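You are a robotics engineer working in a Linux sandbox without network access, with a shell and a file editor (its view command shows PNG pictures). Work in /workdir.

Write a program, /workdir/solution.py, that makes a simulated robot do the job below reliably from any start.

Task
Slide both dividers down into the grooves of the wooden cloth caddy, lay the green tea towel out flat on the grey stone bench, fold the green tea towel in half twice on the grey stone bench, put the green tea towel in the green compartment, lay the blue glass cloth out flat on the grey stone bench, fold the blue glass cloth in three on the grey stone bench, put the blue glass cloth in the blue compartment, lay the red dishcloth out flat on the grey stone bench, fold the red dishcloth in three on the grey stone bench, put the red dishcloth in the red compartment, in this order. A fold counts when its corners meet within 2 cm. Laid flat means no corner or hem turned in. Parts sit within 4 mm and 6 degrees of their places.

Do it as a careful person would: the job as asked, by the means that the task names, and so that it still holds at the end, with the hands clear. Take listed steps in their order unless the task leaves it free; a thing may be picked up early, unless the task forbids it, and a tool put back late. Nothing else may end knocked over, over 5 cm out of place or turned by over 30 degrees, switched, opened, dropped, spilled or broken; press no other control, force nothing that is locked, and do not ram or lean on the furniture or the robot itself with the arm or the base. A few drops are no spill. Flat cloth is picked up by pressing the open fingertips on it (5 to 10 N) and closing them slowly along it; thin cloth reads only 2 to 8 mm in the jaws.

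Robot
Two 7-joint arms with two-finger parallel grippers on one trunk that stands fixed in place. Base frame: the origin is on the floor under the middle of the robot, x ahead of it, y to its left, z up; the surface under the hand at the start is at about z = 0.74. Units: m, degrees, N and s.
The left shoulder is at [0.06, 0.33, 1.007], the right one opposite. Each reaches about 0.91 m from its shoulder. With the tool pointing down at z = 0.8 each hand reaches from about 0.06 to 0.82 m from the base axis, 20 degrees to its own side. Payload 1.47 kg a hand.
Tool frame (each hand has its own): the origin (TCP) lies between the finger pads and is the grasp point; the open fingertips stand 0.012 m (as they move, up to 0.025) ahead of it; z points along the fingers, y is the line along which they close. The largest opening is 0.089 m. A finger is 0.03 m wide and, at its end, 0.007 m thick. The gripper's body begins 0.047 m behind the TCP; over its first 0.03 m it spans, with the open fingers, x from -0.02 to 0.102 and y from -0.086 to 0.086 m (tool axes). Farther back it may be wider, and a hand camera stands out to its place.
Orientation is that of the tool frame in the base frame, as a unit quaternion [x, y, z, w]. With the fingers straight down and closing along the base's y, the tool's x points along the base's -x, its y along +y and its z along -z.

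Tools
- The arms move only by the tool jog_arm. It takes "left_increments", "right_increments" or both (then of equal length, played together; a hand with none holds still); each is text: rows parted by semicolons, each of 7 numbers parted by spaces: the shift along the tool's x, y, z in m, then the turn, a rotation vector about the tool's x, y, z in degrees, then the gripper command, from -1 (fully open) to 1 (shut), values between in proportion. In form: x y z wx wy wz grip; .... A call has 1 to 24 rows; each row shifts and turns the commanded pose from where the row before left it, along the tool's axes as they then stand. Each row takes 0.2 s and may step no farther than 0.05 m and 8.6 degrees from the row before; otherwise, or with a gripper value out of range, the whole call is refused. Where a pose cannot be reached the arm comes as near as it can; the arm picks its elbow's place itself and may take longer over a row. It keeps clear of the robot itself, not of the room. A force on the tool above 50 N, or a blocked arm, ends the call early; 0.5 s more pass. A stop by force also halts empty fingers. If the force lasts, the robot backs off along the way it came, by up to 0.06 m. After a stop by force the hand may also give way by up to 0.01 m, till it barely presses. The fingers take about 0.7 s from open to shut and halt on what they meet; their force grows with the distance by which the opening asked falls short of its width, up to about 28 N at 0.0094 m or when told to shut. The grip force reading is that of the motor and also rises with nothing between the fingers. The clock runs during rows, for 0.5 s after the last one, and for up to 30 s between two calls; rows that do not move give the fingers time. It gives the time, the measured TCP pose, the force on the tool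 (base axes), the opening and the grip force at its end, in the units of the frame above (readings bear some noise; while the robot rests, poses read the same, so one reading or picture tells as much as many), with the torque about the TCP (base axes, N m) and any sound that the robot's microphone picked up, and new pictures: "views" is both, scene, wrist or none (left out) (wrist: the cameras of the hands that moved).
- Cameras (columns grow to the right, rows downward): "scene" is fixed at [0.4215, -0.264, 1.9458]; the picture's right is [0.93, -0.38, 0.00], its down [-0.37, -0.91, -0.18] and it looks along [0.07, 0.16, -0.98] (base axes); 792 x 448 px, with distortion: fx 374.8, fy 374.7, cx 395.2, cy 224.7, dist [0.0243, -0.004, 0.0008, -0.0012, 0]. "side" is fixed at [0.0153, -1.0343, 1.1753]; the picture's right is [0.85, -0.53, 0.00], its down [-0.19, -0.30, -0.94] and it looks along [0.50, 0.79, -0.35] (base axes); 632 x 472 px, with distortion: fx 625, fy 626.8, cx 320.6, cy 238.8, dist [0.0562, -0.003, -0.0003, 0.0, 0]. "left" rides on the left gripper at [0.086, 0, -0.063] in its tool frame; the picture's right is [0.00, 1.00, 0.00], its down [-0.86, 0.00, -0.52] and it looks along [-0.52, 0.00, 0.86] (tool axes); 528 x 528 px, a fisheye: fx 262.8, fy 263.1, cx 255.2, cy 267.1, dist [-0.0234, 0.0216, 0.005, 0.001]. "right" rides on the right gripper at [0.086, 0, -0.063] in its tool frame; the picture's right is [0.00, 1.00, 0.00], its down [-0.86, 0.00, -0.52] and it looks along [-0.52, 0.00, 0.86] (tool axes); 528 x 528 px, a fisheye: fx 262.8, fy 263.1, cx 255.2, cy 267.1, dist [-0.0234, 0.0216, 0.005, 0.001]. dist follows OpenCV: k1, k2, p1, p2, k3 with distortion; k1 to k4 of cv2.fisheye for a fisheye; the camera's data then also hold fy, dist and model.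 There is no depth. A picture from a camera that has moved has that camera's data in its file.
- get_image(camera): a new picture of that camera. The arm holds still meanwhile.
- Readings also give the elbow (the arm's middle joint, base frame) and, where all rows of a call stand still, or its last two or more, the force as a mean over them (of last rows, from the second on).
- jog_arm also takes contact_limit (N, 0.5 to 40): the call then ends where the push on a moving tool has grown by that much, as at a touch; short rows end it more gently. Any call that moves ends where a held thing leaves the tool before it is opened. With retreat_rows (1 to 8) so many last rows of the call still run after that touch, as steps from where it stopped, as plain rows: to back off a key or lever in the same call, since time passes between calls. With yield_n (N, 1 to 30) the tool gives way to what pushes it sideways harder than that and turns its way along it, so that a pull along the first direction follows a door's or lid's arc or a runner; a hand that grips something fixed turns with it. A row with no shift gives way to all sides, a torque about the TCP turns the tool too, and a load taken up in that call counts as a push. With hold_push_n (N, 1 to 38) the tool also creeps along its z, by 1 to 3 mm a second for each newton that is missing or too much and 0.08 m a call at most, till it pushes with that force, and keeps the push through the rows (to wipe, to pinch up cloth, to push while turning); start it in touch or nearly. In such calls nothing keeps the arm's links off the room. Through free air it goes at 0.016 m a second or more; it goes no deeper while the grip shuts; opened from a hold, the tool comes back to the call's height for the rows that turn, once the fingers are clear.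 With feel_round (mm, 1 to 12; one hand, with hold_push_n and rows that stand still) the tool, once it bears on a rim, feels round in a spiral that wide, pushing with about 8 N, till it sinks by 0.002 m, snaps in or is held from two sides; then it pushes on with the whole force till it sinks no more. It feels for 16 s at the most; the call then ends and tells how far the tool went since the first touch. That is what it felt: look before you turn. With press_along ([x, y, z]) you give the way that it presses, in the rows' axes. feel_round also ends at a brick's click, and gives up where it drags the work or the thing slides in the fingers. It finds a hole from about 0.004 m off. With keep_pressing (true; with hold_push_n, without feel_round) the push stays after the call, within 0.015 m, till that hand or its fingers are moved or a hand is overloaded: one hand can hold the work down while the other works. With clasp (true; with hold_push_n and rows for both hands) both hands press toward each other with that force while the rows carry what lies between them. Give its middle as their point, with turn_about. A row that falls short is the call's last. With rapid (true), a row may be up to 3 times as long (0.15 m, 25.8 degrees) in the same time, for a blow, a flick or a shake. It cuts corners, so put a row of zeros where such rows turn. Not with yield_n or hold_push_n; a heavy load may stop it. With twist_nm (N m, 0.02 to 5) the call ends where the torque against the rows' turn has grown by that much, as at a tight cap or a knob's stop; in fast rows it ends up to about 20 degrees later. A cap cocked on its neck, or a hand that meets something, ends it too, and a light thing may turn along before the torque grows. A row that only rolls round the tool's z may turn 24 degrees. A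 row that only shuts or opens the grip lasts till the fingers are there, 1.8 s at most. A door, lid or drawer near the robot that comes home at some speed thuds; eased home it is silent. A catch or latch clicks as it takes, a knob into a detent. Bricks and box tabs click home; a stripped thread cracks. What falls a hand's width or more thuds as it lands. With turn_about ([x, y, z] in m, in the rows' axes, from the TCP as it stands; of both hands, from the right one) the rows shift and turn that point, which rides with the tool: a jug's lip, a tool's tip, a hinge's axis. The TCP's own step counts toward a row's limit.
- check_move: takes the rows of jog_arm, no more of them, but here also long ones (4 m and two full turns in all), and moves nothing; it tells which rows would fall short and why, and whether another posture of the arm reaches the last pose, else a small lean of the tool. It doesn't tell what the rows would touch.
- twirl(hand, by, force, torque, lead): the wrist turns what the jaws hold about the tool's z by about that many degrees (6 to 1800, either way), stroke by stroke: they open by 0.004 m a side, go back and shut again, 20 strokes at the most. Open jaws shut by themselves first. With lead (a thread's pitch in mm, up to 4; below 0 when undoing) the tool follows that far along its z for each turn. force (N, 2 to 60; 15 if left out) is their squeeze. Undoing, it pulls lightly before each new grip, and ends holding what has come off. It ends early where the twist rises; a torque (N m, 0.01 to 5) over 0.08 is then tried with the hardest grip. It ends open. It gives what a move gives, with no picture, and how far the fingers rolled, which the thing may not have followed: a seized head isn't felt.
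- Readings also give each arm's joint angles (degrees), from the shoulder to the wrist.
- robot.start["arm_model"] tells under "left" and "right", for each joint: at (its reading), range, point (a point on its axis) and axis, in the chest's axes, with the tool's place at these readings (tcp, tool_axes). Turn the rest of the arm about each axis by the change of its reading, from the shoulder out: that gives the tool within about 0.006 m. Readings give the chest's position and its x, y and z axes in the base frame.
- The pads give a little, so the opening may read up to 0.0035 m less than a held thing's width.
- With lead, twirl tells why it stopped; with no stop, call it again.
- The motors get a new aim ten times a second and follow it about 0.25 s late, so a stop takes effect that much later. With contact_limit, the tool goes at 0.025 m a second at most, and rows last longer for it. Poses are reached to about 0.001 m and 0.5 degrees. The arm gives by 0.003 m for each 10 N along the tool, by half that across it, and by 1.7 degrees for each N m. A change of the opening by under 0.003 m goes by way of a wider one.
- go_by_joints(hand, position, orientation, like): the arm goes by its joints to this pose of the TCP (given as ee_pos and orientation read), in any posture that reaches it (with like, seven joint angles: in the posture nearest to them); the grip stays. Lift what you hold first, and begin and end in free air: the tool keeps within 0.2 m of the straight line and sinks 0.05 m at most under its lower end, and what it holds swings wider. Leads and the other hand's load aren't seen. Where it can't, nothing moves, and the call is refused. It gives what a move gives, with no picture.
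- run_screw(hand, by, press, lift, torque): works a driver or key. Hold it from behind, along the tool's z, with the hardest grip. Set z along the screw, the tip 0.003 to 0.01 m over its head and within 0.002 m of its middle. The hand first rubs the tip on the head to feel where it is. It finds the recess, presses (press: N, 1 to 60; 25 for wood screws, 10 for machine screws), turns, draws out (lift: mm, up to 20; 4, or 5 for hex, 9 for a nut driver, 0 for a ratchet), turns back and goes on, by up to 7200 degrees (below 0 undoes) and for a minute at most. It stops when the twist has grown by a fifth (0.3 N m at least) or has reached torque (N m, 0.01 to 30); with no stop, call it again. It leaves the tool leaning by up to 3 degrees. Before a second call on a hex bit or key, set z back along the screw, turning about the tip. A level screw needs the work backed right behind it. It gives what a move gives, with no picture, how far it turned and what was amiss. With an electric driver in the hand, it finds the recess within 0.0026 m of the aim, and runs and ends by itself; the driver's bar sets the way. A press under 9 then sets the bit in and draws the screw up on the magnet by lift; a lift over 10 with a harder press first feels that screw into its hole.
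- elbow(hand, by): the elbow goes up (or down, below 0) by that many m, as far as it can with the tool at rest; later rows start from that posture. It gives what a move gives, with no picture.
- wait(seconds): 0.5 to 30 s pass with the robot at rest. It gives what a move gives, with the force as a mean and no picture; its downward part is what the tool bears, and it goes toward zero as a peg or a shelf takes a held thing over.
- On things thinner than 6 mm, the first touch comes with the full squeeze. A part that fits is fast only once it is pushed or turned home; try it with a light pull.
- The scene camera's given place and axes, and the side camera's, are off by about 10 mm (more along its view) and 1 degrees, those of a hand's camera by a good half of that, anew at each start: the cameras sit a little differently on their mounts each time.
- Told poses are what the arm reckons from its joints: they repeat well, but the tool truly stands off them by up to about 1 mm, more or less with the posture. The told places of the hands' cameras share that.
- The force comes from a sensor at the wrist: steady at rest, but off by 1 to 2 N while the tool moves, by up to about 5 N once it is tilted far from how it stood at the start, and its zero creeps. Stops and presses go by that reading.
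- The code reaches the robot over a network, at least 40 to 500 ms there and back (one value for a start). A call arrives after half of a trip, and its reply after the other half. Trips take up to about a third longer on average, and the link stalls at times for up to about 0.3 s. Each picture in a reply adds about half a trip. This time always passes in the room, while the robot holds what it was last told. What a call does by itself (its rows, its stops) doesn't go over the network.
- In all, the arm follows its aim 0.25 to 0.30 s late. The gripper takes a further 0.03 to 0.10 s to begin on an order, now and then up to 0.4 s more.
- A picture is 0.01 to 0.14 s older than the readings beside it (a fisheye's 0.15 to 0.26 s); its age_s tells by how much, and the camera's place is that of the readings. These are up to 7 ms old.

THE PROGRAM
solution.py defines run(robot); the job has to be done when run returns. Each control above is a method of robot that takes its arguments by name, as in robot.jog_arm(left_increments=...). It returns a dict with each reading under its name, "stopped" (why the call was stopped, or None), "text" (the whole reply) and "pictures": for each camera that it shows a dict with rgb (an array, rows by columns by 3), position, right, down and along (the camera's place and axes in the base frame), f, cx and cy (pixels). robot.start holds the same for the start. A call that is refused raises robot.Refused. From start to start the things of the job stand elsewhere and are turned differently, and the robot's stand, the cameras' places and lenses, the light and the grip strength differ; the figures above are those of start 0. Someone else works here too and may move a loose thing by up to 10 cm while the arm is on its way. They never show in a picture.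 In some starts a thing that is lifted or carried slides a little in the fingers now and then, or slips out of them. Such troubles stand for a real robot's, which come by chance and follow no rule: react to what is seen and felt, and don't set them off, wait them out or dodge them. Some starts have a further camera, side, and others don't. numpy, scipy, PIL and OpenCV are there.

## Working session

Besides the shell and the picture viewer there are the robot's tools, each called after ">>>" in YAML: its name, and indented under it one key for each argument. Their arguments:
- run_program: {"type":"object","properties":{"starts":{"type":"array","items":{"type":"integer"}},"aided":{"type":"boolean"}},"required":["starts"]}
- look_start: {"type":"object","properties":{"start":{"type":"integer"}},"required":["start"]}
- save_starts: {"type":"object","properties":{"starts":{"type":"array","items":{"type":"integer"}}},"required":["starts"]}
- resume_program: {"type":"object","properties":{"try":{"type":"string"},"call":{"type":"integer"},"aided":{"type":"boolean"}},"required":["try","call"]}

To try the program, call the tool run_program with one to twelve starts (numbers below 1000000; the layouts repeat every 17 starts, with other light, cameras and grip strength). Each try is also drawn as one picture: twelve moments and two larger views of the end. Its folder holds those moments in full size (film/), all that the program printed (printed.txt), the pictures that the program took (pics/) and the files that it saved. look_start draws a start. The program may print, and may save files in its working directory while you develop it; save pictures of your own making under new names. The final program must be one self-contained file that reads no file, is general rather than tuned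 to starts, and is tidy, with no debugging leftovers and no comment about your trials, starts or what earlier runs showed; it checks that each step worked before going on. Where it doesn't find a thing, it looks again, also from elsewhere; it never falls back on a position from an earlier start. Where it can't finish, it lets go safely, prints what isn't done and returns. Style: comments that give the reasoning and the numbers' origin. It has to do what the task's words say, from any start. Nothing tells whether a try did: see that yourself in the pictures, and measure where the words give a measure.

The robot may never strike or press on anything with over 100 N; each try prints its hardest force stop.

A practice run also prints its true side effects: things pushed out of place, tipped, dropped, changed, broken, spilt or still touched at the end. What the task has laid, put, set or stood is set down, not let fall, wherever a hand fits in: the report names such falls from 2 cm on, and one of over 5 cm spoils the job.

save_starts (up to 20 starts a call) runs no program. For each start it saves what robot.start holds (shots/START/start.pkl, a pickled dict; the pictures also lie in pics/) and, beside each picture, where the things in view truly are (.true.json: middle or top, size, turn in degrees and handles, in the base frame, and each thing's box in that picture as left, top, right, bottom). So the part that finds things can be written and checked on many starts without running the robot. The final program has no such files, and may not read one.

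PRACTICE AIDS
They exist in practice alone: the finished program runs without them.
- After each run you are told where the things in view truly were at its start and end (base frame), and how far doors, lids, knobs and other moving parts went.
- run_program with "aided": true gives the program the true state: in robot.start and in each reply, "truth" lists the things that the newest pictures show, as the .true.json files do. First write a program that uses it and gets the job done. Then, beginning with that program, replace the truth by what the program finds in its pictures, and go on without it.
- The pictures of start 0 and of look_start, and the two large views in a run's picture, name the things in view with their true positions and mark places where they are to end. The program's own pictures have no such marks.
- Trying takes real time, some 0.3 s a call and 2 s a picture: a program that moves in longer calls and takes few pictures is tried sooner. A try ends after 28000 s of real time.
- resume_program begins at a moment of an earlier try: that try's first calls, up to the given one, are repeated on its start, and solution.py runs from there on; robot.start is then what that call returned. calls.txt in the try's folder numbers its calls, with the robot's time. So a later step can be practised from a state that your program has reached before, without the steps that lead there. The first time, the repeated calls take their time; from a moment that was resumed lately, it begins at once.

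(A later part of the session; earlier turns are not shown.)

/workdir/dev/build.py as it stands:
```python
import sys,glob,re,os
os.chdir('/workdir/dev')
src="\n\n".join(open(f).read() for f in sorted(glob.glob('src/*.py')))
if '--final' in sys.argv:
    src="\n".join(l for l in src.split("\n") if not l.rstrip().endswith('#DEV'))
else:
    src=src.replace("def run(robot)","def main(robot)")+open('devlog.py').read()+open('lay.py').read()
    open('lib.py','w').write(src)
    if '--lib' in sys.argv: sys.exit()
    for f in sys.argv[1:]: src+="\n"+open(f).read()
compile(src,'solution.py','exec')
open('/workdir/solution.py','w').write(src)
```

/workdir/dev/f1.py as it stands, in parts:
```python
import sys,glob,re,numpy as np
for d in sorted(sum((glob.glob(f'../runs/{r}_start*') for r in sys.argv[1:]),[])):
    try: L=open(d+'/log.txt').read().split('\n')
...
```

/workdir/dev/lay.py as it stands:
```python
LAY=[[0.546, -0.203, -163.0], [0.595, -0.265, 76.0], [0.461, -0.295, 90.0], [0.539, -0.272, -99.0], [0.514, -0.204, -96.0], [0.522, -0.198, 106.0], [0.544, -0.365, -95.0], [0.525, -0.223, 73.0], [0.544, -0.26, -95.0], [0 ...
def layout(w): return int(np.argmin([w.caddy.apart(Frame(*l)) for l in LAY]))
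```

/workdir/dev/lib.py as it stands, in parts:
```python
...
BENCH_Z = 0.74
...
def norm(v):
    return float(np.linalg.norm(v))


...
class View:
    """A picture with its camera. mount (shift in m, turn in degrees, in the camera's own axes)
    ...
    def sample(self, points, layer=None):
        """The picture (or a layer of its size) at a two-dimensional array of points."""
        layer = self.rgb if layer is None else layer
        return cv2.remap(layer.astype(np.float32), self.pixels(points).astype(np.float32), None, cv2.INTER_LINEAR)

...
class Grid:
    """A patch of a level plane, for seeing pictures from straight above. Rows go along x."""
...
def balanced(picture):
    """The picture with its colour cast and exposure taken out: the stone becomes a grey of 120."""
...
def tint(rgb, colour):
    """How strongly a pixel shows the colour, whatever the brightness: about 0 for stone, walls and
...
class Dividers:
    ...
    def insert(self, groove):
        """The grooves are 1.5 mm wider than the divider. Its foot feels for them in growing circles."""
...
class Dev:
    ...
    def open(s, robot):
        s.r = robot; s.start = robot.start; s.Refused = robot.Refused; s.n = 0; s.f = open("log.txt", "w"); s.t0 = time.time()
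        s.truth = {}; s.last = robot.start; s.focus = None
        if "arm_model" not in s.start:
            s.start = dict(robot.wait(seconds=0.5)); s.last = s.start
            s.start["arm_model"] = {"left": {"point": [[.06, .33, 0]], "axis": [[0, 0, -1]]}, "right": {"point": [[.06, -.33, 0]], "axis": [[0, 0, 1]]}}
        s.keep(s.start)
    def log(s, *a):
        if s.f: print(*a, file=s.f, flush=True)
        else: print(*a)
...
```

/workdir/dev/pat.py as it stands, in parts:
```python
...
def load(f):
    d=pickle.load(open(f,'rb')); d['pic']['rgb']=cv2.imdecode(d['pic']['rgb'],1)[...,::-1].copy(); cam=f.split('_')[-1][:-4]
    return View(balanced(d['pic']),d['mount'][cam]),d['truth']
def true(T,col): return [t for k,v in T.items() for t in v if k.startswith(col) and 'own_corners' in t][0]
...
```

View /tmp/m.png

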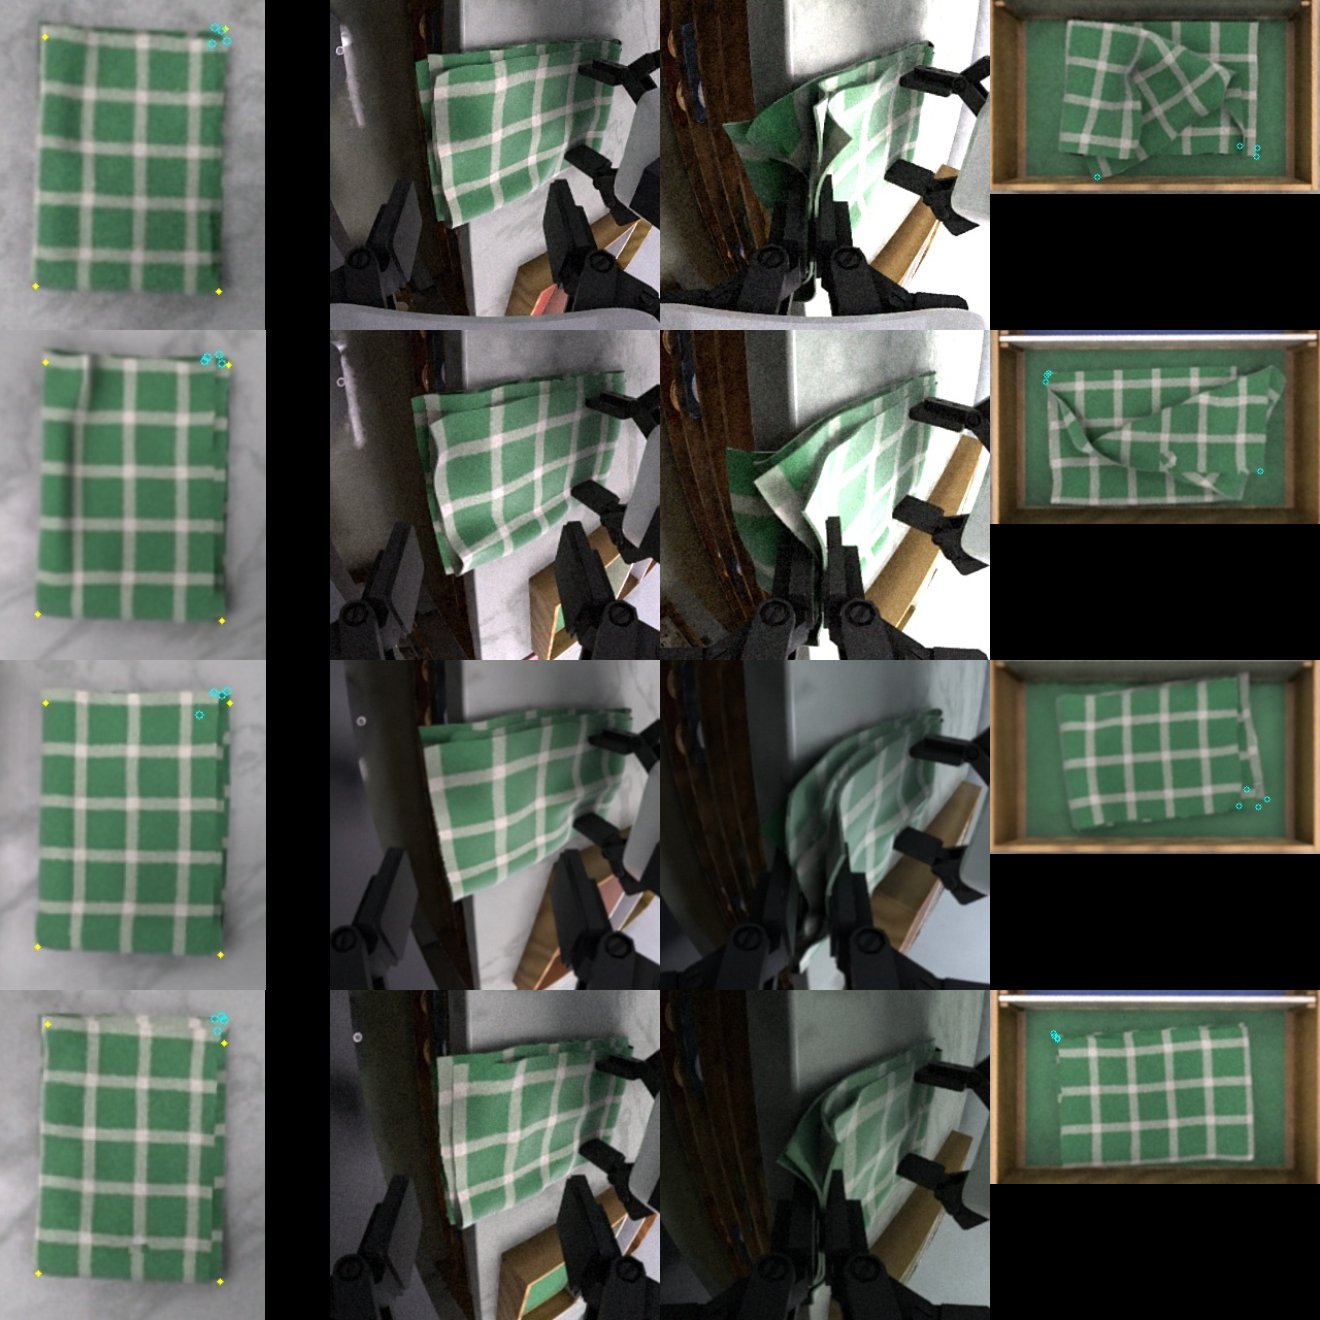

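```bash
cd /workdir/dev; cat src/e_work.py; cat x10.py; cat rlib.py | cut -c1-250
```

```text
# ---------------------------------------------------------------- the workplace

class Workplace(Arms):
    """The arms together with what is known of the room: bench, walls, caddy and camera mounts."""

    def __init__(self, robot):
        super().__init__(robot)
        self.mount = {camera: np.zeros(6) for camera in (*HANDS, "scene")}
        self.caddy = self.tray = None
        self.front, self.back, self.left_wall = -np.inf, np.inf, np.inf
        self.seated = []  # the grooves that hold a divider

    def room_around(self, points):
        x, y, z = points.T
        room = np.min([self.back - x, self.left_wall - y, z - np.where(x < self.front, BASE_PLATE_Z, BENCH_Z)], axis=0)
        return np.minimum(room, self.from_caddy(points)) if self.caddy else room

    def from_caddy(self, points):
        beyond = np.column_stack([np.abs(self.caddy.to_own(points)) - CADDY_HALF, points[:, 2] - CADDY_RIM])
        return np.linalg.norm(np.maximum(beyond, 0), axis=1)

    def free_floor(self, xy, z=BENCH_Z):
        """How far each plan position is from the caddy's walls and dividers, the bench's edge and, low down, the tray."""
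        uv = self.caddy.to_own(xy)
        beyond = (np.abs(uv) - CADDY_HALF).max(axis=1)
        free = np.where(beyond > 0, beyond, np.minimum(-beyond - CADDY_WALL, np.abs(uv[:, 1:] - self.seated).min(axis=1, initial=1)))
        if self.tray and z < BENCH_Z + 0.02:
            free = np.minimum(free, (np.abs(self.tray.to_own(xy)) - TRAY_HALF).max(axis=1))
        return np.minimum(free, xy[:, 0] - self.front + 0.02)

    def picture(self, camera):
        # A fisheye's picture is up to 0.26 s older than its told place, so the hand rests that long.
        time.sleep(0.25)
        return balanced(self.robot.get_image(camera=camera)["pictures"][camera])

    def look(self, camera):
        return View(self.picture(camera), self.mount[camera])

    def viewpoint(self, hand, xy, height, yaw):
        """A pose that shows xy on the bench in the middle of the picture's free part. That lies about
        8 degrees ahead of the plumb line of the camera, which sits 0.086 m behind the fingers."""
        ahead = 0.086 - 0.14 * (height + 0.063)
        return self.within_reach(hand, Pose(at(xy + ahead * heading(yaw), BENCH_Z + height), yaw, gap=FULL_GAP))

    def rest(self, hand):
        """Out of the other hand's way, with the camera turned outward."""
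        return Pose([0.40, 0.30 * SIDE[hand], 1.05], 180 + 80 * SIDE[hand], gap=self.asked_gap[hand])

    def rise(self, hand, z):
        pose = self.pose(hand)
        if pose.p[2] < z - 0.01:
            self.go(hand, self.within_reach(hand, pose.but(p=at(pose.p, z))))

    def survey(self):
        """Find the caddy, and use it as a target to measure how both hand cameras really sit."""
        self.swing("right", self.rest("right"))
        bench_pictures = []
        for pose in (Pose([0.52, 0.2, 1.06], 90), Pose([0.5, 0.34, 1.06], 90, lean=(0, 20))):
            self.swing("left", pose)
            bench_pictures.append(self.picture("left"))
        for _ in range(4):
            if self.calibrate_right():
                break
        else:
            raise Trouble("the caddy was not found")
        for _ in range(3):
            if self.calibrate_left():
                break
        self.front, self.back, self.left_wall = bench_limits(*(View(p, self.mount["left"]) for p in bench_pictures))
        self.measure_front()
        DEV.log("bench", self.front, self.back, self.left_wall)  #DEV

    def measure_front(self):
        """A finger has to pass close by the bench's edge, so that is looked at from straight above."""
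        self.swing("right", Pose([self.front, -0.03, BENCH_Z + 0.14], 270, gap=FULL_GAP))
        grid = Grid((self.front - 0.03, -0.03), (self.front + 0.025, 0.09), BENCH_Z, 0.001)
        brightness = np.median(self.look("right").sample(grid.points).min(axis=-1), axis=1)
        self.front = float(grid.xy[ndimage.gaussian_filter1d(brightness, 1.5, order=1).argmax(), 0, 0])
        self.swing("right", self.rest("right"))

    def calibrate_right(self):
        self.swing("right", self.rest("right"))
        caddy = spot_caddy(self.look("right")) or spot_caddy(self.look("scene"))
        if caddy is None:
            return False
        # Turning the hand tells the camera's offset from the caddy's place, and shifting it tells
        # the camera's turn from the caddy's.
        pictures = []
        for turn, offset, height in ((-90, (0.05, 0.07), 0.27), (0, (-0.10, 0.0), 0.2), (90, (0.03, -0.08), 0.15)):
            target = caddy.centre + offset
            self.swing("right", self.viewpoint("right", target, height, self.middle_yaw("right", target) + turn))
            pictures.append(self.picture("right"))
        spotted = [spot_caddy(View(p), caddy) for p in pictures]
        if None in spotted:
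            return False
        # A first guess: the place at which the caddy shows is its own, less the camera's offset.
        effect = np.vstack([np.hstack([np.eye(2), -View(p).axes[:2, :2]]) for p in pictures])
        shown = np.concatenate([s.centre for s in spotted])
        guess = np.linalg.lstsq(effect, shown, rcond=None)[0]
        if np.abs(effect @ guess - shown).max() > 0.015:
            return False  # it was moved between two pictures
        fit = fit_caddy(pictures, Frame(*guess[:2], spotted[1].yaw), np.r_[0.7 * guess[2:], np.zeros(4)], ("caddy", "mount"))
        if fit:
            self.caddy, self.mount["right"] = fit
        return bool(fit)

    def calibrate_left(self):
        self.swing("right", self.viewpoint("right", self.caddy.centre * [0.85, 1] - [0, 0.17], 0.25, 100))
        pictures = []
        for yaw, offset, height in ((265, (-0.04, 0.16), 0.27), (180, (-0.08, 0.15), 0.2)):
            self.swing("left", self.viewpoint("left", self.caddy.centre + offset, height, yaw))
            pictures.append(self.picture("left"))
        self.swing("left", self.rest("left"))
        self.go("right", self.viewpoint("right", self.caddy.centre, 0.25, 100))
        before = self.caddy
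        if not self.see_caddy(self.picture("right")) or self.caddy.apart(before) > 0.003:
            return False
        fit = fit_caddy(pictures, self.caddy, np.zeros(6), ("mount",))
        if fit:
            self.mount["left"] = fit[1]
        return bool(fit)

    def see_caddy(self, picture):
        """Check the caddy's place in a picture of the right hand, and follow it if it was moved."""
        rough = spot_caddy(View(picture, self.mount["right"]), self.caddy)
        fit = rough and fit_caddy([picture], rough, self.mount["right"], ("caddy",), walls=self.seated)
        if fit:
            self.caddy = fit[0]
        elif rough and rough.apart(self.caddy) > 0.012:
            self.caddy = rough
        return bool(fit)
def main(robot):
    w,c=begin(robot); w.travel({"left":w.aside("left",[0,-0.1])}); w.measure_front(); DEV.log("bench",w.front,w.back,w.left_wall)
    DEV.aside2=(0.0,); DEV.aside3=(0.018,)
    o=c.see()
    if c.colour=="green": o=c.fold(o)
    c.stow(o)
CASES={}
def begin(robot):
    t=min(CASES,key=lambda t:abs(t-robot.start["time_s"])); colour,caddy,bench,mounts=CASES[t]
    w=DEV.work=Hands(robot); w.caddy=Frame(*caddy); w.front,w.back,w.left_wall=bench; w.mount.update({k:np.array(v) for k,v in mounts.items()}); w.seated=list(GROOVES)
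    DEV.log("bench",*bench); DEV.log("fit caddy",np.array(caddy))
    DEV.focus=colour; c=Folder(w,colour,-0.6); c.place=np.array([w.front+0.25,w.lane_middle(0.3)]); return w,c
CASES[367.4]=("blue",[0.5464, -0.2586, 265.2558],[0.234, 0.786, 0.536],{'left': [0.00293, 0.00135, 0.00439, -0.02614, -0.40778, 0.66667], 'right': [-0.00063, -0.00364, -0.0098, -0.08679, -0.09006, -0.36682], 'scene': [0.0, 0.0, 0.0, 0.0, 0.0, 0.0]})
CASES[376.8]=("green",[0.5295, -0.2241, 72.5755],[0.231, 0.786, 0.536],{'left': [0.01033, 0.0012, -0.00262, -0.37983, 0.18892, 0.00921], 'right': [0.00099, -0.00374, -0.00829, -0.10202, 0.07344, -0.22426], 'scene': [0.0, 0.0, 0.0, 0.0, 0.0, 0.0]})
CASES[346.3]=("green",[0.4618, -0.2958, 90.2581],[0.226, 0.792, 0.536],{'left': [0.00208, -0.00188, -0.00276, -0.44641, -0.72863, -0.42816], 'right': [0.00223, -0.00267, 0.00117, -0.02581, -0.12956, -0.33501], 'scene': [0.0, 0.0, 0.0, 0.0, 0.0, 0.0]}
CASES[281.9]=("green",[0.585, -0.1746, 265.6829],[0.325, 0.888, 0.584],{'left': [0.0018, 0.00176, -0.00778, -0.06294, -0.04656, 0.2209], 'right': [-0.00317, -0.00661, -0.00225, -0.72788, 0.18554, 0.38306], 'scene': [0.0, 0.0, 0.0, 0.0, 0.0, 0.0]})
```

```bash
cd /workdir/dev; for d in ../runs/04{0,1,2}_start*; do echo $d; grep -E "^(SCOOP|TRACK|RESULT|TROUBLE)" $d/log.txt | grep -v slid | cut -c1-150 | sed 's/, /,/g' | tail -14; done
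```

```text
../runs/040_start75
SCOOP 2.9 28.0 [-1.5 -0.2 -2. ]
TRACK [226,47,10] [51.  0.] 270 [[595,145,2],[597,136,1],[203,132,3],[209,137,4]]
TRACK [578,46,15] [-18.   7.] 270 [[598,147,2],[599,138,1],[597,127,23],[599,133,8]]
RESULT 68 fold192x135 [9,9,7,9,16,4] z [1,0,8,3] len [190,138,193,134] excess [3,6] wavy 5.7 {'aside2': 0.03} C [[91,73],[92,64],[92,
TRACK [421,-350,216] [ 0. -0.] 170 [[598,146,2],[600,137,1],[599,132,9],[599,139,4]]
SCOOP overhang 10 12
TRACK [199,95,68] [32. -0.] 270 [[208,3,-1],[207,13,-3],[207,16,9],[207,10,4]]
SCOOP first 4.5 27.9
SCOOP 4.5 27.9 [-0.6 -0.1 -1.8]
TRACK [225,96,11] [51.  0.] 270 [[205,7,4],[206,14,3],[206,19,16],[206,14,7]]
TRACK [364,96,253] [-0. -0.] 270 [[350,7,264],[333,94,213],[377,17,271],[369,11,264]]
TRACK [485,-20,194] [ 0. -0.] 162 [[408,24,203],[488,16,153],[404,-13,210],[400,-6,201]]
TRACK [408,-261,28] [ 7. 23.] 163 [[320,-244,33],[413,-216,13],[327,-254,28],[323,-249,30]]
RESULT 126 stowed [100,8,5,95,12,100] z [5,6,0,5] {'aside3': 0.02} C [[-87,76],[-28,-4],[-93,66],[-92,73]] 0.765
../runs/041_start75
RESULT 14 before [275,271,389,388,476,474] z [0,0,0,3] len [270,374,271,377] skew 4  C [[140,-194],[-135,-199],[-142,189],[129,195]]
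RESULT 26 fold384x135 [9,6,394,395,394,395] z [1,0,0,5] len [135,383,135,382] excess [10,7] wavy 7.8  C [[66,-199],[57,-200],[54,195]
SCOOP overhang 6 15
TRACK [199,106,68] [32. -0.] 270 [[593,150,2],[595,141,1],[203,131,-8],[202,135,1]]
SCOOP first 3.2 4.7
SCOOP 2.9 28.0 [-1.2 -0.3 -1.9]
TRACK [225,106,10] [51.  0.] 270 [[593,150,2],[594,141,1],[209,131,22],[206,135,26]]
TRACK [576,108,16] [-13.  12.] 270 [[603,148,2],[604,139,1],[580,129,39],[582,133,43]]
RESULT 64 fold192x135 [10,10,14,15,22,8] z [1,0,13,6] len [184,140,195,133] excess [5,5] wavy 41.3 {'aside2': 0.03} C [[96,67],[96,57],
../runs/042_start75
TRACK [224,76,11] [51.  0.] 270 [[592,149,2],[594,139,1],[203,135,12],[207,140,12]]
TRACK [576,76,15] [-16.   9.] 270 [[600,147,3],[600,138,1],[590,132,37],[600,135,20]]
RESULT 65 fold192x135 [9,7,5,7,12,5] z [2,0,7,2] len [191,136,193,134] excess [4,4] wavy 3.9 {'aside2': 0.0} C [[92,69],[93,60],[95,5
TRACK [419,-343,216] [ 0. -0.] 170 [[600,146,3],[600,138,1],[602,137,8],[602,142,3]]
SCOOP overhang 4 12
SCOOP overhang 17 5
TRACK [198,57,68] [32.  0.] 270 [[207,4,-6],[207,12,-8],[204,13,-2],[205,8,-6]]
SCOOP first 4.8 27.7
SCOOP 4.8 27.7 [-0.6 -0.3 -1.6]
TRACK [225,59,11] [51. -0.] 270 [[207,5,21],[207,20,22],[208,12,30],[206,8,24]]
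TRACK [363,59,254] [0. 0.] 270 [[362,4,273],[362,20,275],[369,12,278],[363,8,276]]
TRACK [459,-11,194] [-0. -0.] 163 [[406,6,212],[426,5,215],[412,-2,217],[410,5,215]]
TRACK [383,-253,28] [ 6. 24.] 162 [[327,-245,44],[348,-245,50],[333,-252,45],[330,-246,47]]
RESULT 125 stowed [13,6,4,10,9,11] z [4,7,0,4] {'aside3': 0.018} C [[-102,67],[-101,55],[-105,60],[-106,64]] 0.767
```

```bash
cd /workdir/dev; cat pat.py | head -30; cat > oh.py <<'E'
from pat import *
import sys,re
tiles=[]
for d in sorted(sum((glob.glob(f'../runs/{r}') for r in sys.argv[1:]),[])):
    L=open(d+'/log.txt').read(); front=float(re.findall(r'^bench (\S+)',L,re.M)[-1]); n=0; seq=[]
    for l in L.split('\n'):
        if l[:1]=='#': n=int(l[1:].split()[0])
        if l.startswith('SCOOP overhang'): seq.append((n-1,l.split()[2]))
    snaps=[int(f.split('/')[-1][1:5]) for f in sorted(glob.glob(d+'/d*scoop0.jpg'))]
    if not snaps: continue
    s=snaps[-1]; row=[]
    for n,t in ([x for x in seq if s-10<x[0]<s][-2:]+[(s,'final')]):
        P=pickle.load(open(f'{d}/p{n:04d}_right.pkl','rb')); pic=dict(P['pic']); pic['rgb']=cv2.imdecode(pic['rgb'],1)[...,::-1]
        v=View(balanced(pic),P['mount']['right']); y=P['read']['right_ee_pos'][1]
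        g=Grid((front-0.05,y-0.07),(front+0.03,y+0.07),BENCH_Z+0.001,0.0005); im=np.ascontiguousarray(np.clip(v.sample(g.points)*1.4,0,255).astype(np.uint8)[...,::-1])
        for x in (56,100): im[x,::6]=(0,0,255)
        im[::6,100]=im[::6,180]=(0,255,255)
        cv2.putText(im,f'{d[-3:]} {n} {t}',(2,12),0,.45,(0,255,255),1); row.append(cv2.resize(im,(420,240)))
    while len(row)<3: row.insert(0,row[0]*0)
    tiles.append(np.hstack(row))
cv2.imwrite('/tmp/m.png',np.vstack(tiles))
E
python3 build.py --lib; python3 oh.py '043_start12[1358]' '042*'
```

```text
from lib import *
import glob
def load(f):
    d=pickle.load(open(f,'rb')); d['pic']['rgb']=cv2.imdecode(d['pic']['rgb'],1)[...,::-1].copy(); cam=f.split('_')[-1][:-4]
    return View(balanced(d['pic']),d['mount'][cam]),d['truth']
def true(T,col): return [t for k,v in T.items() for t in v if k.startswith(col) and 'own_corners' in t][0]
if __name__=='__main__':
    ims=[]
    for f,col in (('026_start62/p0197','red'),('026_start71/p0171','red'),('026_start69/p0145','blue'),('026_start63/p0150','green'),('013_start60/p0114','green')):
        v,T=load(f'../runs/{f}_left.pkl'); C=np.array(true(T,col)['own_corners']); L=[norm(C[i]-C[(i+1)%4]) for i in range(4)]; print(col,mm(L))
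        a,b=(np.arange(-10,n+10,0.5)/n for n in (round(500*(L[0]+L[2])),round(500*(L[1]+L[3])))); a,b=a[:,None,None],b[None,:,None]
        P=C[0]*(1-a)*(1-b)+C[1]*a*(1-b)+C[2]*a*b+C[3]*(1-a)*b; P[...,2]=.742
        ims.append(np.clip(v.sample(P)*1.2,0,255).astype(np.uint8)[...,::-1].copy())
    H=max(i.shape[0] for i in ims); ims=[np.pad(i,((0,H-i.shape[0]),(0,0),(0,0))) for i in ims]; A,B=np.hstack(ims[:3]),np.hstack(ims[3:]); W=max(A.shape[1],B.shape[1])
    cv2.imwrite('/tmp/m.png',np.vstack([np.pad(x,((0,0),(0,W-x.shape[1]),(0,0))) for x in (A,B)]))
```

View /tmp/m.png

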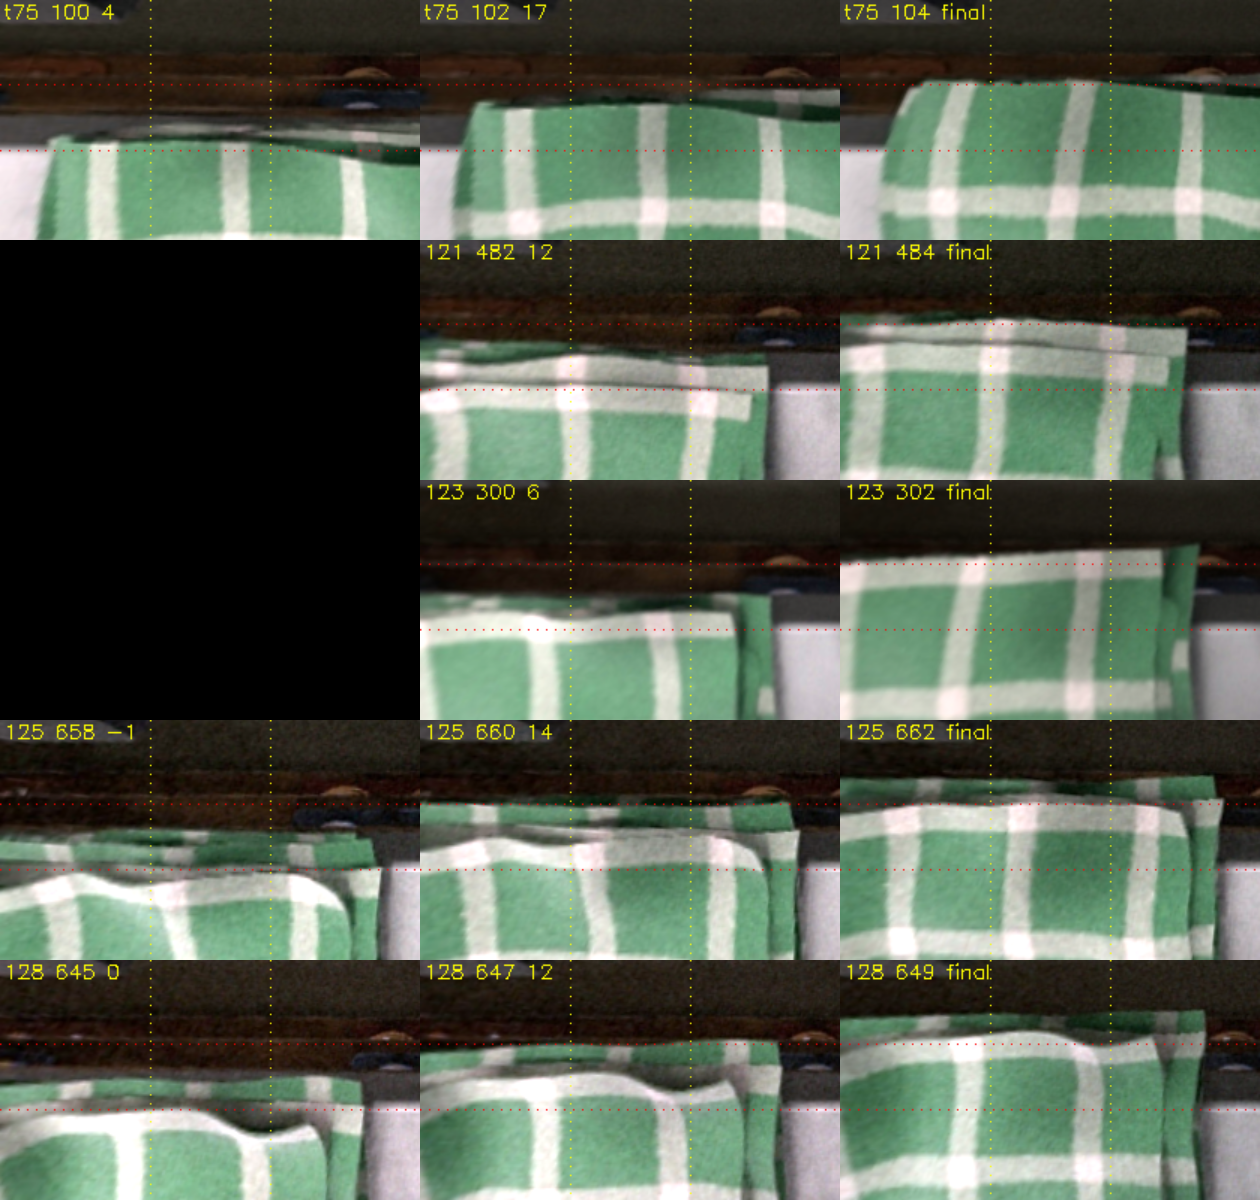

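```bash
cd /workdir/dev; cat > oh2.py <<'E'
from pat import *
import sys,re
def measure(rgb,colour,xs,front):
    level = np.median(rgb[-25:].max(axis=-1))
    cloth = (tint(rgb, colour) > 0.14) & (rgb.max(axis=-1) > (0.2 if colour=="green" else 0.5) * level) | (rgb.max(axis=-1) > 0.6 * level)
    bare = ndimage.uniform_filter1d(cloth.mean(axis=1), 3) < 0.45
    bare = ndimage.binary_opening(bare, np.ones(11))
    return front - xs[bare].max(initial=0)
tiles=[]
for d in sorted(sum((glob.glob(f'../runs/{r}') for r in sys.argv[1:]),[])):
    L=open(d+'/log.txt').read(); front=float(re.findall(r'^bench (\S+)',L,re.M)[-1]); n=0; col='green'
    for l in L.split('\n'):
        if l[:1]=='#': n=int(l[1:].split()[0])
        m=re.match(r'STATE \d+ (\w+) t',l)
        if m: col=m[1]
        if l.startswith('SCOOP overhang'):
            try: P=pickle.load(open(f'{d}/p{n-1:04d}_right.pkl','rb'))
            except: continue
            pic=dict(P['pic']); pic['rgb']=cv2.imdecode(pic['rgb'],1)[...,::-1]
            v=View(balanced(pic),P['mount']['right']); y=P['read']['right_ee_pos'][1]
            g=Grid((front-0.06,y-0.02),(front+0.03,y+0.02),BENCH_Z+0.001,0.001); rgb=v.sample(g.points); s=measure(rgb,col,g.xy[:,0,0],front)
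            im=cv2.resize(np.clip(rgb*1.4,0,255).astype(np.uint8)[...,::-1],None,fx=2,fy=2)
            im[int(np.clip(120-2000*s,0,179)),:40:2]=(0,255,255); im[int(np.clip(120-2*int(l.split()[2]),0,179)),40::2]=(255,0,255); tiles.append(im[40:170])
while len(tiles)%16: tiles.append(tiles[0]*0)
cv2.imwrite('/tmp/m.png',np.vstack([np.hstack(tiles[i:i+16]) for i in range(0,len(tiles),16)]))
E
python3 oh2.py '043_*' '042*' '039*' '038*'
```

```text
Traceback (most recent call last):
  File "/workdir/dev/oh2.py", line 25, in <module>
    cv2.imwrite('/tmp/m.png',np.vstack([np.hstack(tiles[i:i+16]) for i in range(0,len(tiles),16)]))
                             ~~~~~~~~~^^^^^^^^^^^^^^^^^^^^^^^^^^^^^^^^^^^^^^^^^^^^^^^^^^^^^^^^^^^^
ValueError: all the input array dimensions except for the concatenation axis must match exactly, but along dimension 1, the array at index 0 has size 1300 and the array at index 1 has size 1298
```

View /tmp/m.png

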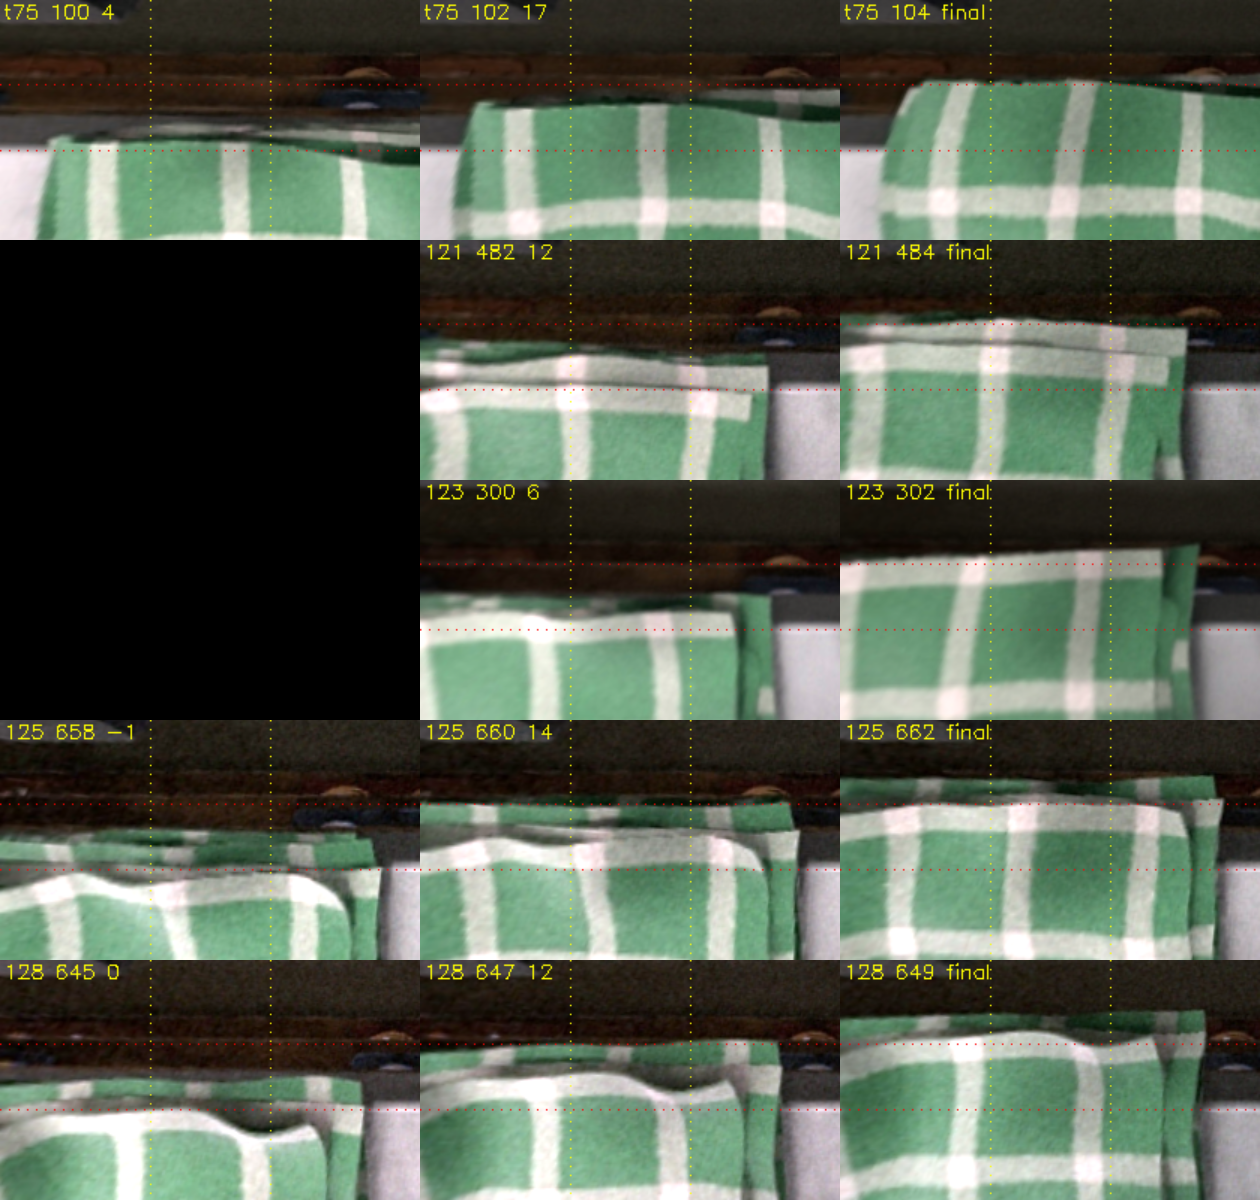

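```bash
cd /workdir/dev; sed -i 's/im\[40:170\])/im[40:150,:80])/' oh2.py; python3 oh2.py '043_*' '042*' '039*' '038*' && echo ok
```

```text
ok
```

View /tmp/m.png

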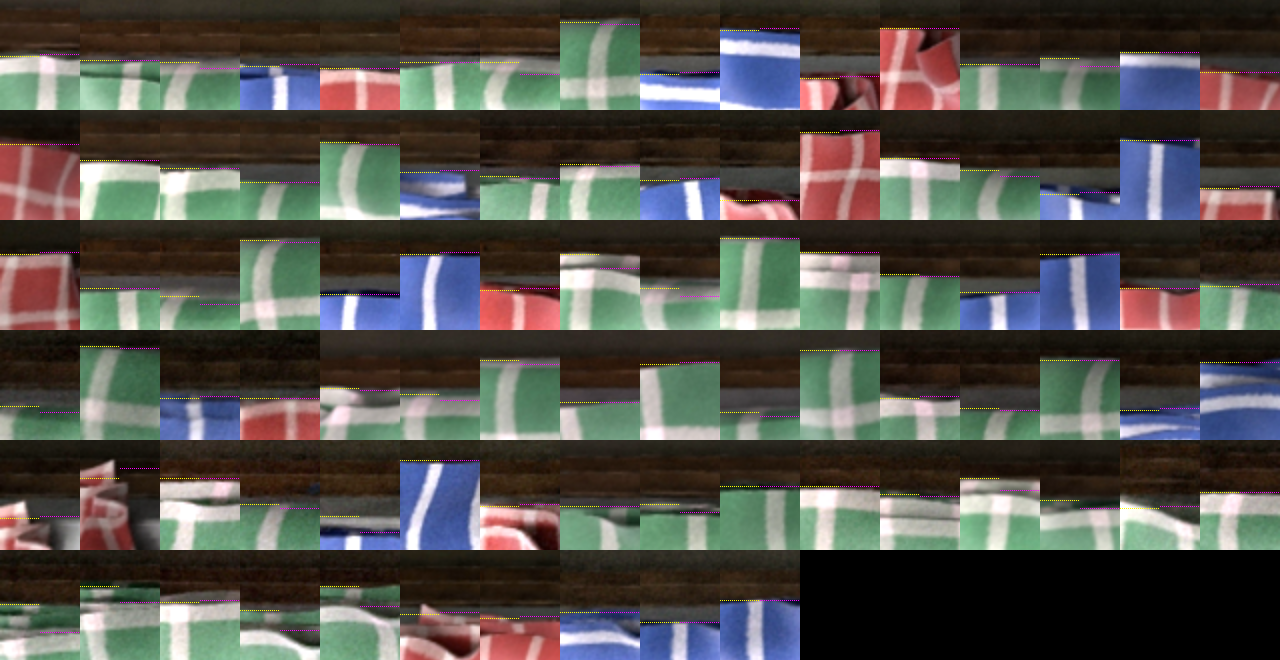

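```bash
cd /workdir/dev; cat src/d_outline.py; cat > f1m.py <<'E'
from pat import *
import sys,re
tiles=[]; items=[]
for d in sorted(sum((glob.glob(f'../runs/{r}_start*') for r in sys.argv[2:]),[])):
    for f in glob.glob(d+f'/d*g_{sys.argv[1]}*.jpg'):
        n=f.split('/')[-1][1:5]; v,T=load(f'{d}/p{n}_left.pkl'); C=np.array(true(T,'green')['own_corners']); o=np.argsort(C[:,1])
        for idx in ((o[:2],o[2:]) if '384' in sys.argv[1] else (o,)):
            c=C[idx]; miss=np.linalg.norm(c[:,None,:2]-c[:,:2],axis=-1).max(); m=c[:,:2].mean(0); g=Grid(m-[0.06,0.05],m+[0.04,0.05],0.745,0.000625)
            im=np.ascontiguousarray(np.clip(v.sample(g.points)*1.3,0,255).astype(np.uint8)[:160,:160,::-1])
            for p in c: cv2.circle(im,tuple(int(x) for x in ((p[:2]-g.low)/g.cell)[::-1]),3,(0,0,255) if p[2]==c[:,2].max() else (255,0,0),1)
            cv2.putText(im,f'{d[-3:]} {miss*1000:.0f} z{(c[:,2].max()-.741)*1000:.0f}',(2,155),0,.45,(0,0,0),1); items.append((-miss,len(items),im))
tiles=[t for *_,t in sorted(items)][:40]
while len(tiles)%8: tiles.append(tiles[0]*0)
cv2.imwrite('/tmp/m.png',np.vstack([np.hstack(tiles[i:i+8]) for i in range(0,len(tiles),8)])); print(len(items))
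E
python3 f1m.py fold384 036 037 038 039 040 043
```

```text
# ---------------------------------------------------------------- seeing cloth

CLOTH_SIZE = {"green": (0.384, 0.27), "blue": (0.239, 0.239), "red": (0.238, 0.238)}  # without white hems


class Tip:
    """A convex corner of a silhouette. outward is the bearing of its bisector, out of the cloth, and
    trust the chance that it is one of the cloth's own corners and not the end of a crease.
    clean is near 1 where it also lies open: square, and with the weave along both edges."""

    def __init__(self, xy, outward, trust=1.0, clean=1.0):
        self.xy, self.outward, self.trust, self.clean = np.array(xy, float), outward, trust, clean


class Outline:
    """A cloth's silhouette on the bench."""

    def __init__(self, view, colour, rough, shown):
        self.view, self.colour = view, colour
        self.grid = grid = Grid(rough.min(axis=0) - 0.03, rough.max(axis=0) + 0.03, BENCH_Z + 0.003, 0.001)
        self.rgb = view.sample(grid.points)
        self.dye = tint(cv2.GaussianBlur(self.rgb, (0, 0), 1.0), colour) * shown(grid)
        dyed = (self.dye > 0.4 * np.median(self.dye[self.dye > 0.14])).astype(np.uint8)
        # Closing bridges the white lines of the pattern.
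        closed = cv2.morphologyEx(cv2.medianBlur(dyed, 3), cv2.MORPH_CLOSE, grid.disc(0.009))
        border = max(cv2.findContours(closed, cv2.RETR_EXTERNAL, cv2.CHAIN_APPROX_NONE)[0], key=cv2.contourArea)
        self.mask = cv2.drawContours(np.zeros_like(closed), [border], 0, 1, -1)
        self.area = float(self.mask.sum()) * grid.cell ** 2
        self.inside = grid.xy[::4, ::4][self.mask[::4, ::4] > 0]
        self.centre = self.inside.mean(axis=0)
        self.whole = bool(view.sees(grid.points)[cv2.dilate(self.mask, grid.disc(0.008)) > 0].all())
        rim = ndimage.gaussian_filter1d(grid.low + border[:, 0, ::-1] * grid.cell, 1.5, axis=0, mode="wrap")
        if cv2.contourArea(rim.astype(np.float32), oriented=True) < 0:
            rim = rim[::-1]
        way = np.r_[0, np.cumsum(np.linalg.norm(np.diff(rim, axis=0), axis=1))]
        self.rim = np.column_stack([np.interp(np.arange(0, way[-1], 0.001), way, c) for c in rim.T])  # anticlockwise, 1 mm apart
        self.slope = (np.gradient(self.dye, axis=0) + 1j * np.gradient(self.dye, axis=1)) * cv2.erode(self.mask, grid.disc(0.003))
        self.tips = self.find_tips()

    def nearest(self, xy):
        return self.rim[np.linalg.norm(self.rim - xy, axis=1).argmin()]

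    def box(self):
        """The frame, along its length and pointing away from the robot, and the size of the least box around it."""
        middle, size, yaw = cv2.minAreaRect((self.rim * 1000).astype(np.float32))
        return Frame(*np.array(middle) / 1000, wrap(yaw + 90 * (size[1] > size[0]), 180)), np.sort(size)[::-1] / 1000

    def along_weave(self, xy, direction):
        """Near 1 where the pattern at xy runs along or square to direction, as it does at a hem."""
        slope = self.slope[np.linalg.norm(self.grid.xy - xy, axis=-1) < 0.022] / complex(*direction)
        strength = np.abs(slope) ** 2
        return float((strength * np.cos(4 * np.angle(slope))).sum() / (strength.sum() + 0.03))

    def find_tips(self):
        rim = self.rim
        before, after = rim - np.roll(rim, 20, axis=0), np.roll(rim, -20, axis=0) - rim
        bend = np.degrees(np.arctan2(before[:, 0] * after[:, 1] - before[:, 1] * after[:, 0], (before * after).sum(axis=1)))
        tips = []
        for i in np.flatnonzero((bend == ndimage.maximum_filter1d(bend, 31, mode="wrap")) & (bend > 35)):
            edges = [fit_line(rim[(i + sign * np.arange(4, 28)) % len(rim)]) for sign in (-1, 1)]
            apex = crossing(*edges)
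            if norm(apex - rim[i]) > 0.008:
                apex = rim[i]
            (_, a), (_, b) = edges
            angle = np.degrees(np.arccos(np.clip(a @ b, -1, 1)))
            # A crease through a hem makes an angle above 90 degrees, with one edge askew to the weave,
            # and it lies nearer to the middle than the corner that it hides.
            weave = [self.along_weave(p + 0.008 * d, d) for p, d in edges]
            odds = (90 - angle) / 20 + 1.6 * sum(weave) + 3.5 * (norm(apex - self.centre) / np.sqrt(self.area) - 0.9)
            clean = np.exp(-((angle - 90) / 20) ** 2) * np.clip(min(weave) / 0.7, 0, 1)
            tips.append(Tip(apex, bearing(-a - b), 1 / (1 + np.exp(-odds)), clean))
        return tips


def waviness(shade, mask):
    """How many degrees the pattern in a 1 mm grid strays from its main direction. Pleats and puckers bend its lines."""
    inner = ndimage.distance_transform_edt(mask) > 5
    slope = (np.gradient(shade, axis=0) + 1j * np.gradient(shade, axis=1)) * inner
    weave = np.abs(slope) ** 2 * np.exp(4j * np.angle(slope))  # alike for warp and weft
    return float(np.percentile(np.abs(np.angle(ndimage.gaussian_filter(weave, 10)[inner] / weave.sum(), deg=True)), 97)) / 4


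class Quad:
    """The four straight sides that fit an outline best. Its corners go anticlockwise from the near right one."""

    def __init__(self, outline):
        rim = outline.rim
        corners = cv2.boxPoints(cv2.minAreaRect((rim * 1000).astype(np.float32))) / 1000
        corners = np.array(sorted(corners, key=lambda c: bearing(c - outline.centre)), float)
        for _ in range(2):
            ends = [np.linalg.norm(rim - c, axis=1).argmin() for c in corners]
            runs = [np.roll(rim, -a, axis=0)[:max((b - a) % len(rim), 10)] for a, b in zip(ends, np.roll(ends, -1))]
            runs = [run[len(run) // 10:-len(run) // 10] for run in runs]
            lines = [fit_line(run) for run in runs]
            corners = np.array([crossing(lines[i - 1], lines[i]) for i in range(4)])
        self.corners = corners
        self.sides = np.roll(corners, -1, axis=0) - corners
        self.lengths = np.linalg.norm(self.sides, axis=1)
        self.diagonals = np.linalg.norm(corners[2:] - corners[:2], axis=1)


class Spread:
    """What an outline lacks of the whole cloth lying out."""

    def __init__(self, outline):
        rim = outline.rim
        self.corners = self.full_corners(outline)
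        self.fill = outline.area / np.prod(CLOTH_SIZE[outline.colour])
        ends = [np.linalg.norm(rim - c, axis=1).argmin() for c in self.corners]
        self.shown = rim[ends]
        self.missing = np.linalg.norm(self.corners - self.shown, axis=1)
        self.hems = np.roll(self.corners, -1, axis=0) - self.corners
        # A limp cloth lies a little askew, so each corner is judged by its own two hems.
        edges = [[fit_line(rim[(end + sign * np.arange(16, 56)) % len(rim)]) for sign in (-1, 1)] for end in ends]
        points = np.array([crossing(*pair) for pair in edges])
        self.angles = np.array([np.degrees(np.arccos(np.clip(a @ b, -1, 1))) for (_, a), (_, b) in edges])
        self.blunt = np.array([norm(p - outline.nearest(p)) for p in points])
        self.short = np.linalg.norm(self.hems, axis=1) - np.linalg.norm(np.roll(points, -1, axis=0) - points, axis=1)
        self.opened = self.fill > 0.72 and self.missing.max() < 0.1
        # The narrowest flap that stays turned in is 15 mm wide, and as a dog's ear 10 mm deep.
        self.flat = self.fill > 0.962 and self.blunt.max() < 0.0078 and self.short.max() < 0.012

    @staticmethod
    def full_corners(outline):
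        """The rectangle of the cloth's size that covers the outline and runs along as much of the rim as it can."""
        half, best = np.array(CLOTH_SIZE[outline.colour]) / 2, (-np.inf, None)
        for yaw in np.arange(0, 180, 0.5):
            frame = Frame(0, 0, yaw)
            rim = frame.to_own(outline.rim[::3])
            low, high = np.percentile(rim, [4, 96], axis=0)
            for flush in ((0, 0), (0, 1), (1, 0), (1, 1)):
                middle = np.where(flush, high - half, low + half)
                beyond = (np.abs(rim - middle) - half).max(axis=1)
                score = np.exp(-(beyond / 0.004) ** 2).sum() - np.maximum(beyond - 0.004, 0).sum() / 0.005
                if score > best[0]:
                    best = (score, frame.to_base(middle + half * CORNERS))
        return best[1]


def find_cloth(view, colour, work, anywhere=False):
    """The outline of a cloth on the bench (anywhere: on the caddy too), or None where too little of it shows."""
    def shown(grid):
        middle, width = COMPARTMENTS[colour]
        uv = work.caddy.to_own(grid.xy)
        clear = (np.abs(uv - [0, middle]) > [CADDY_HALF[0], width / 2 + 0.01] if anywhere else np.abs(uv) > CADDY_HALF).any(axis=-1)
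        if work.tray and colour == "red":
            clear &= (np.abs(work.tray.to_own(grid.xy)) > TRAY_HALF + 0.015).any(axis=-1)
        return view.sees(grid.points) & clear & (grid.xy[..., 0] > work.front)

    grid = Grid((work.front, -1.25), (work.back + 0.03, work.left_wall + 0.03), BENCH_Z, 0.004)
    near = np.linalg.norm(grid.xy - view.position[:2], axis=-1) < 1.3 * (view.position[2] - BENCH_Z)
    dyed = ((tint(view.sample(grid.points), colour) > 0.16) & shown(grid) & near).astype(np.uint8)
    blobs = cv2.morphologyEx(cv2.medianBlur(dyed, 3), cv2.MORPH_CLOSE, grid.disc(0.016))
    count, labels, stats, _ = cv2.connectedComponentsWithStats(blobs)
    if count < 2 or stats[1:, cv2.CC_STAT_AREA].max() * grid.cell ** 2 < 0.003:
        return None
    return Outline(view, colour, grid.xy[labels == 1 + stats[1:, cv2.CC_STAT_AREA].argmax()], shown)
68
```

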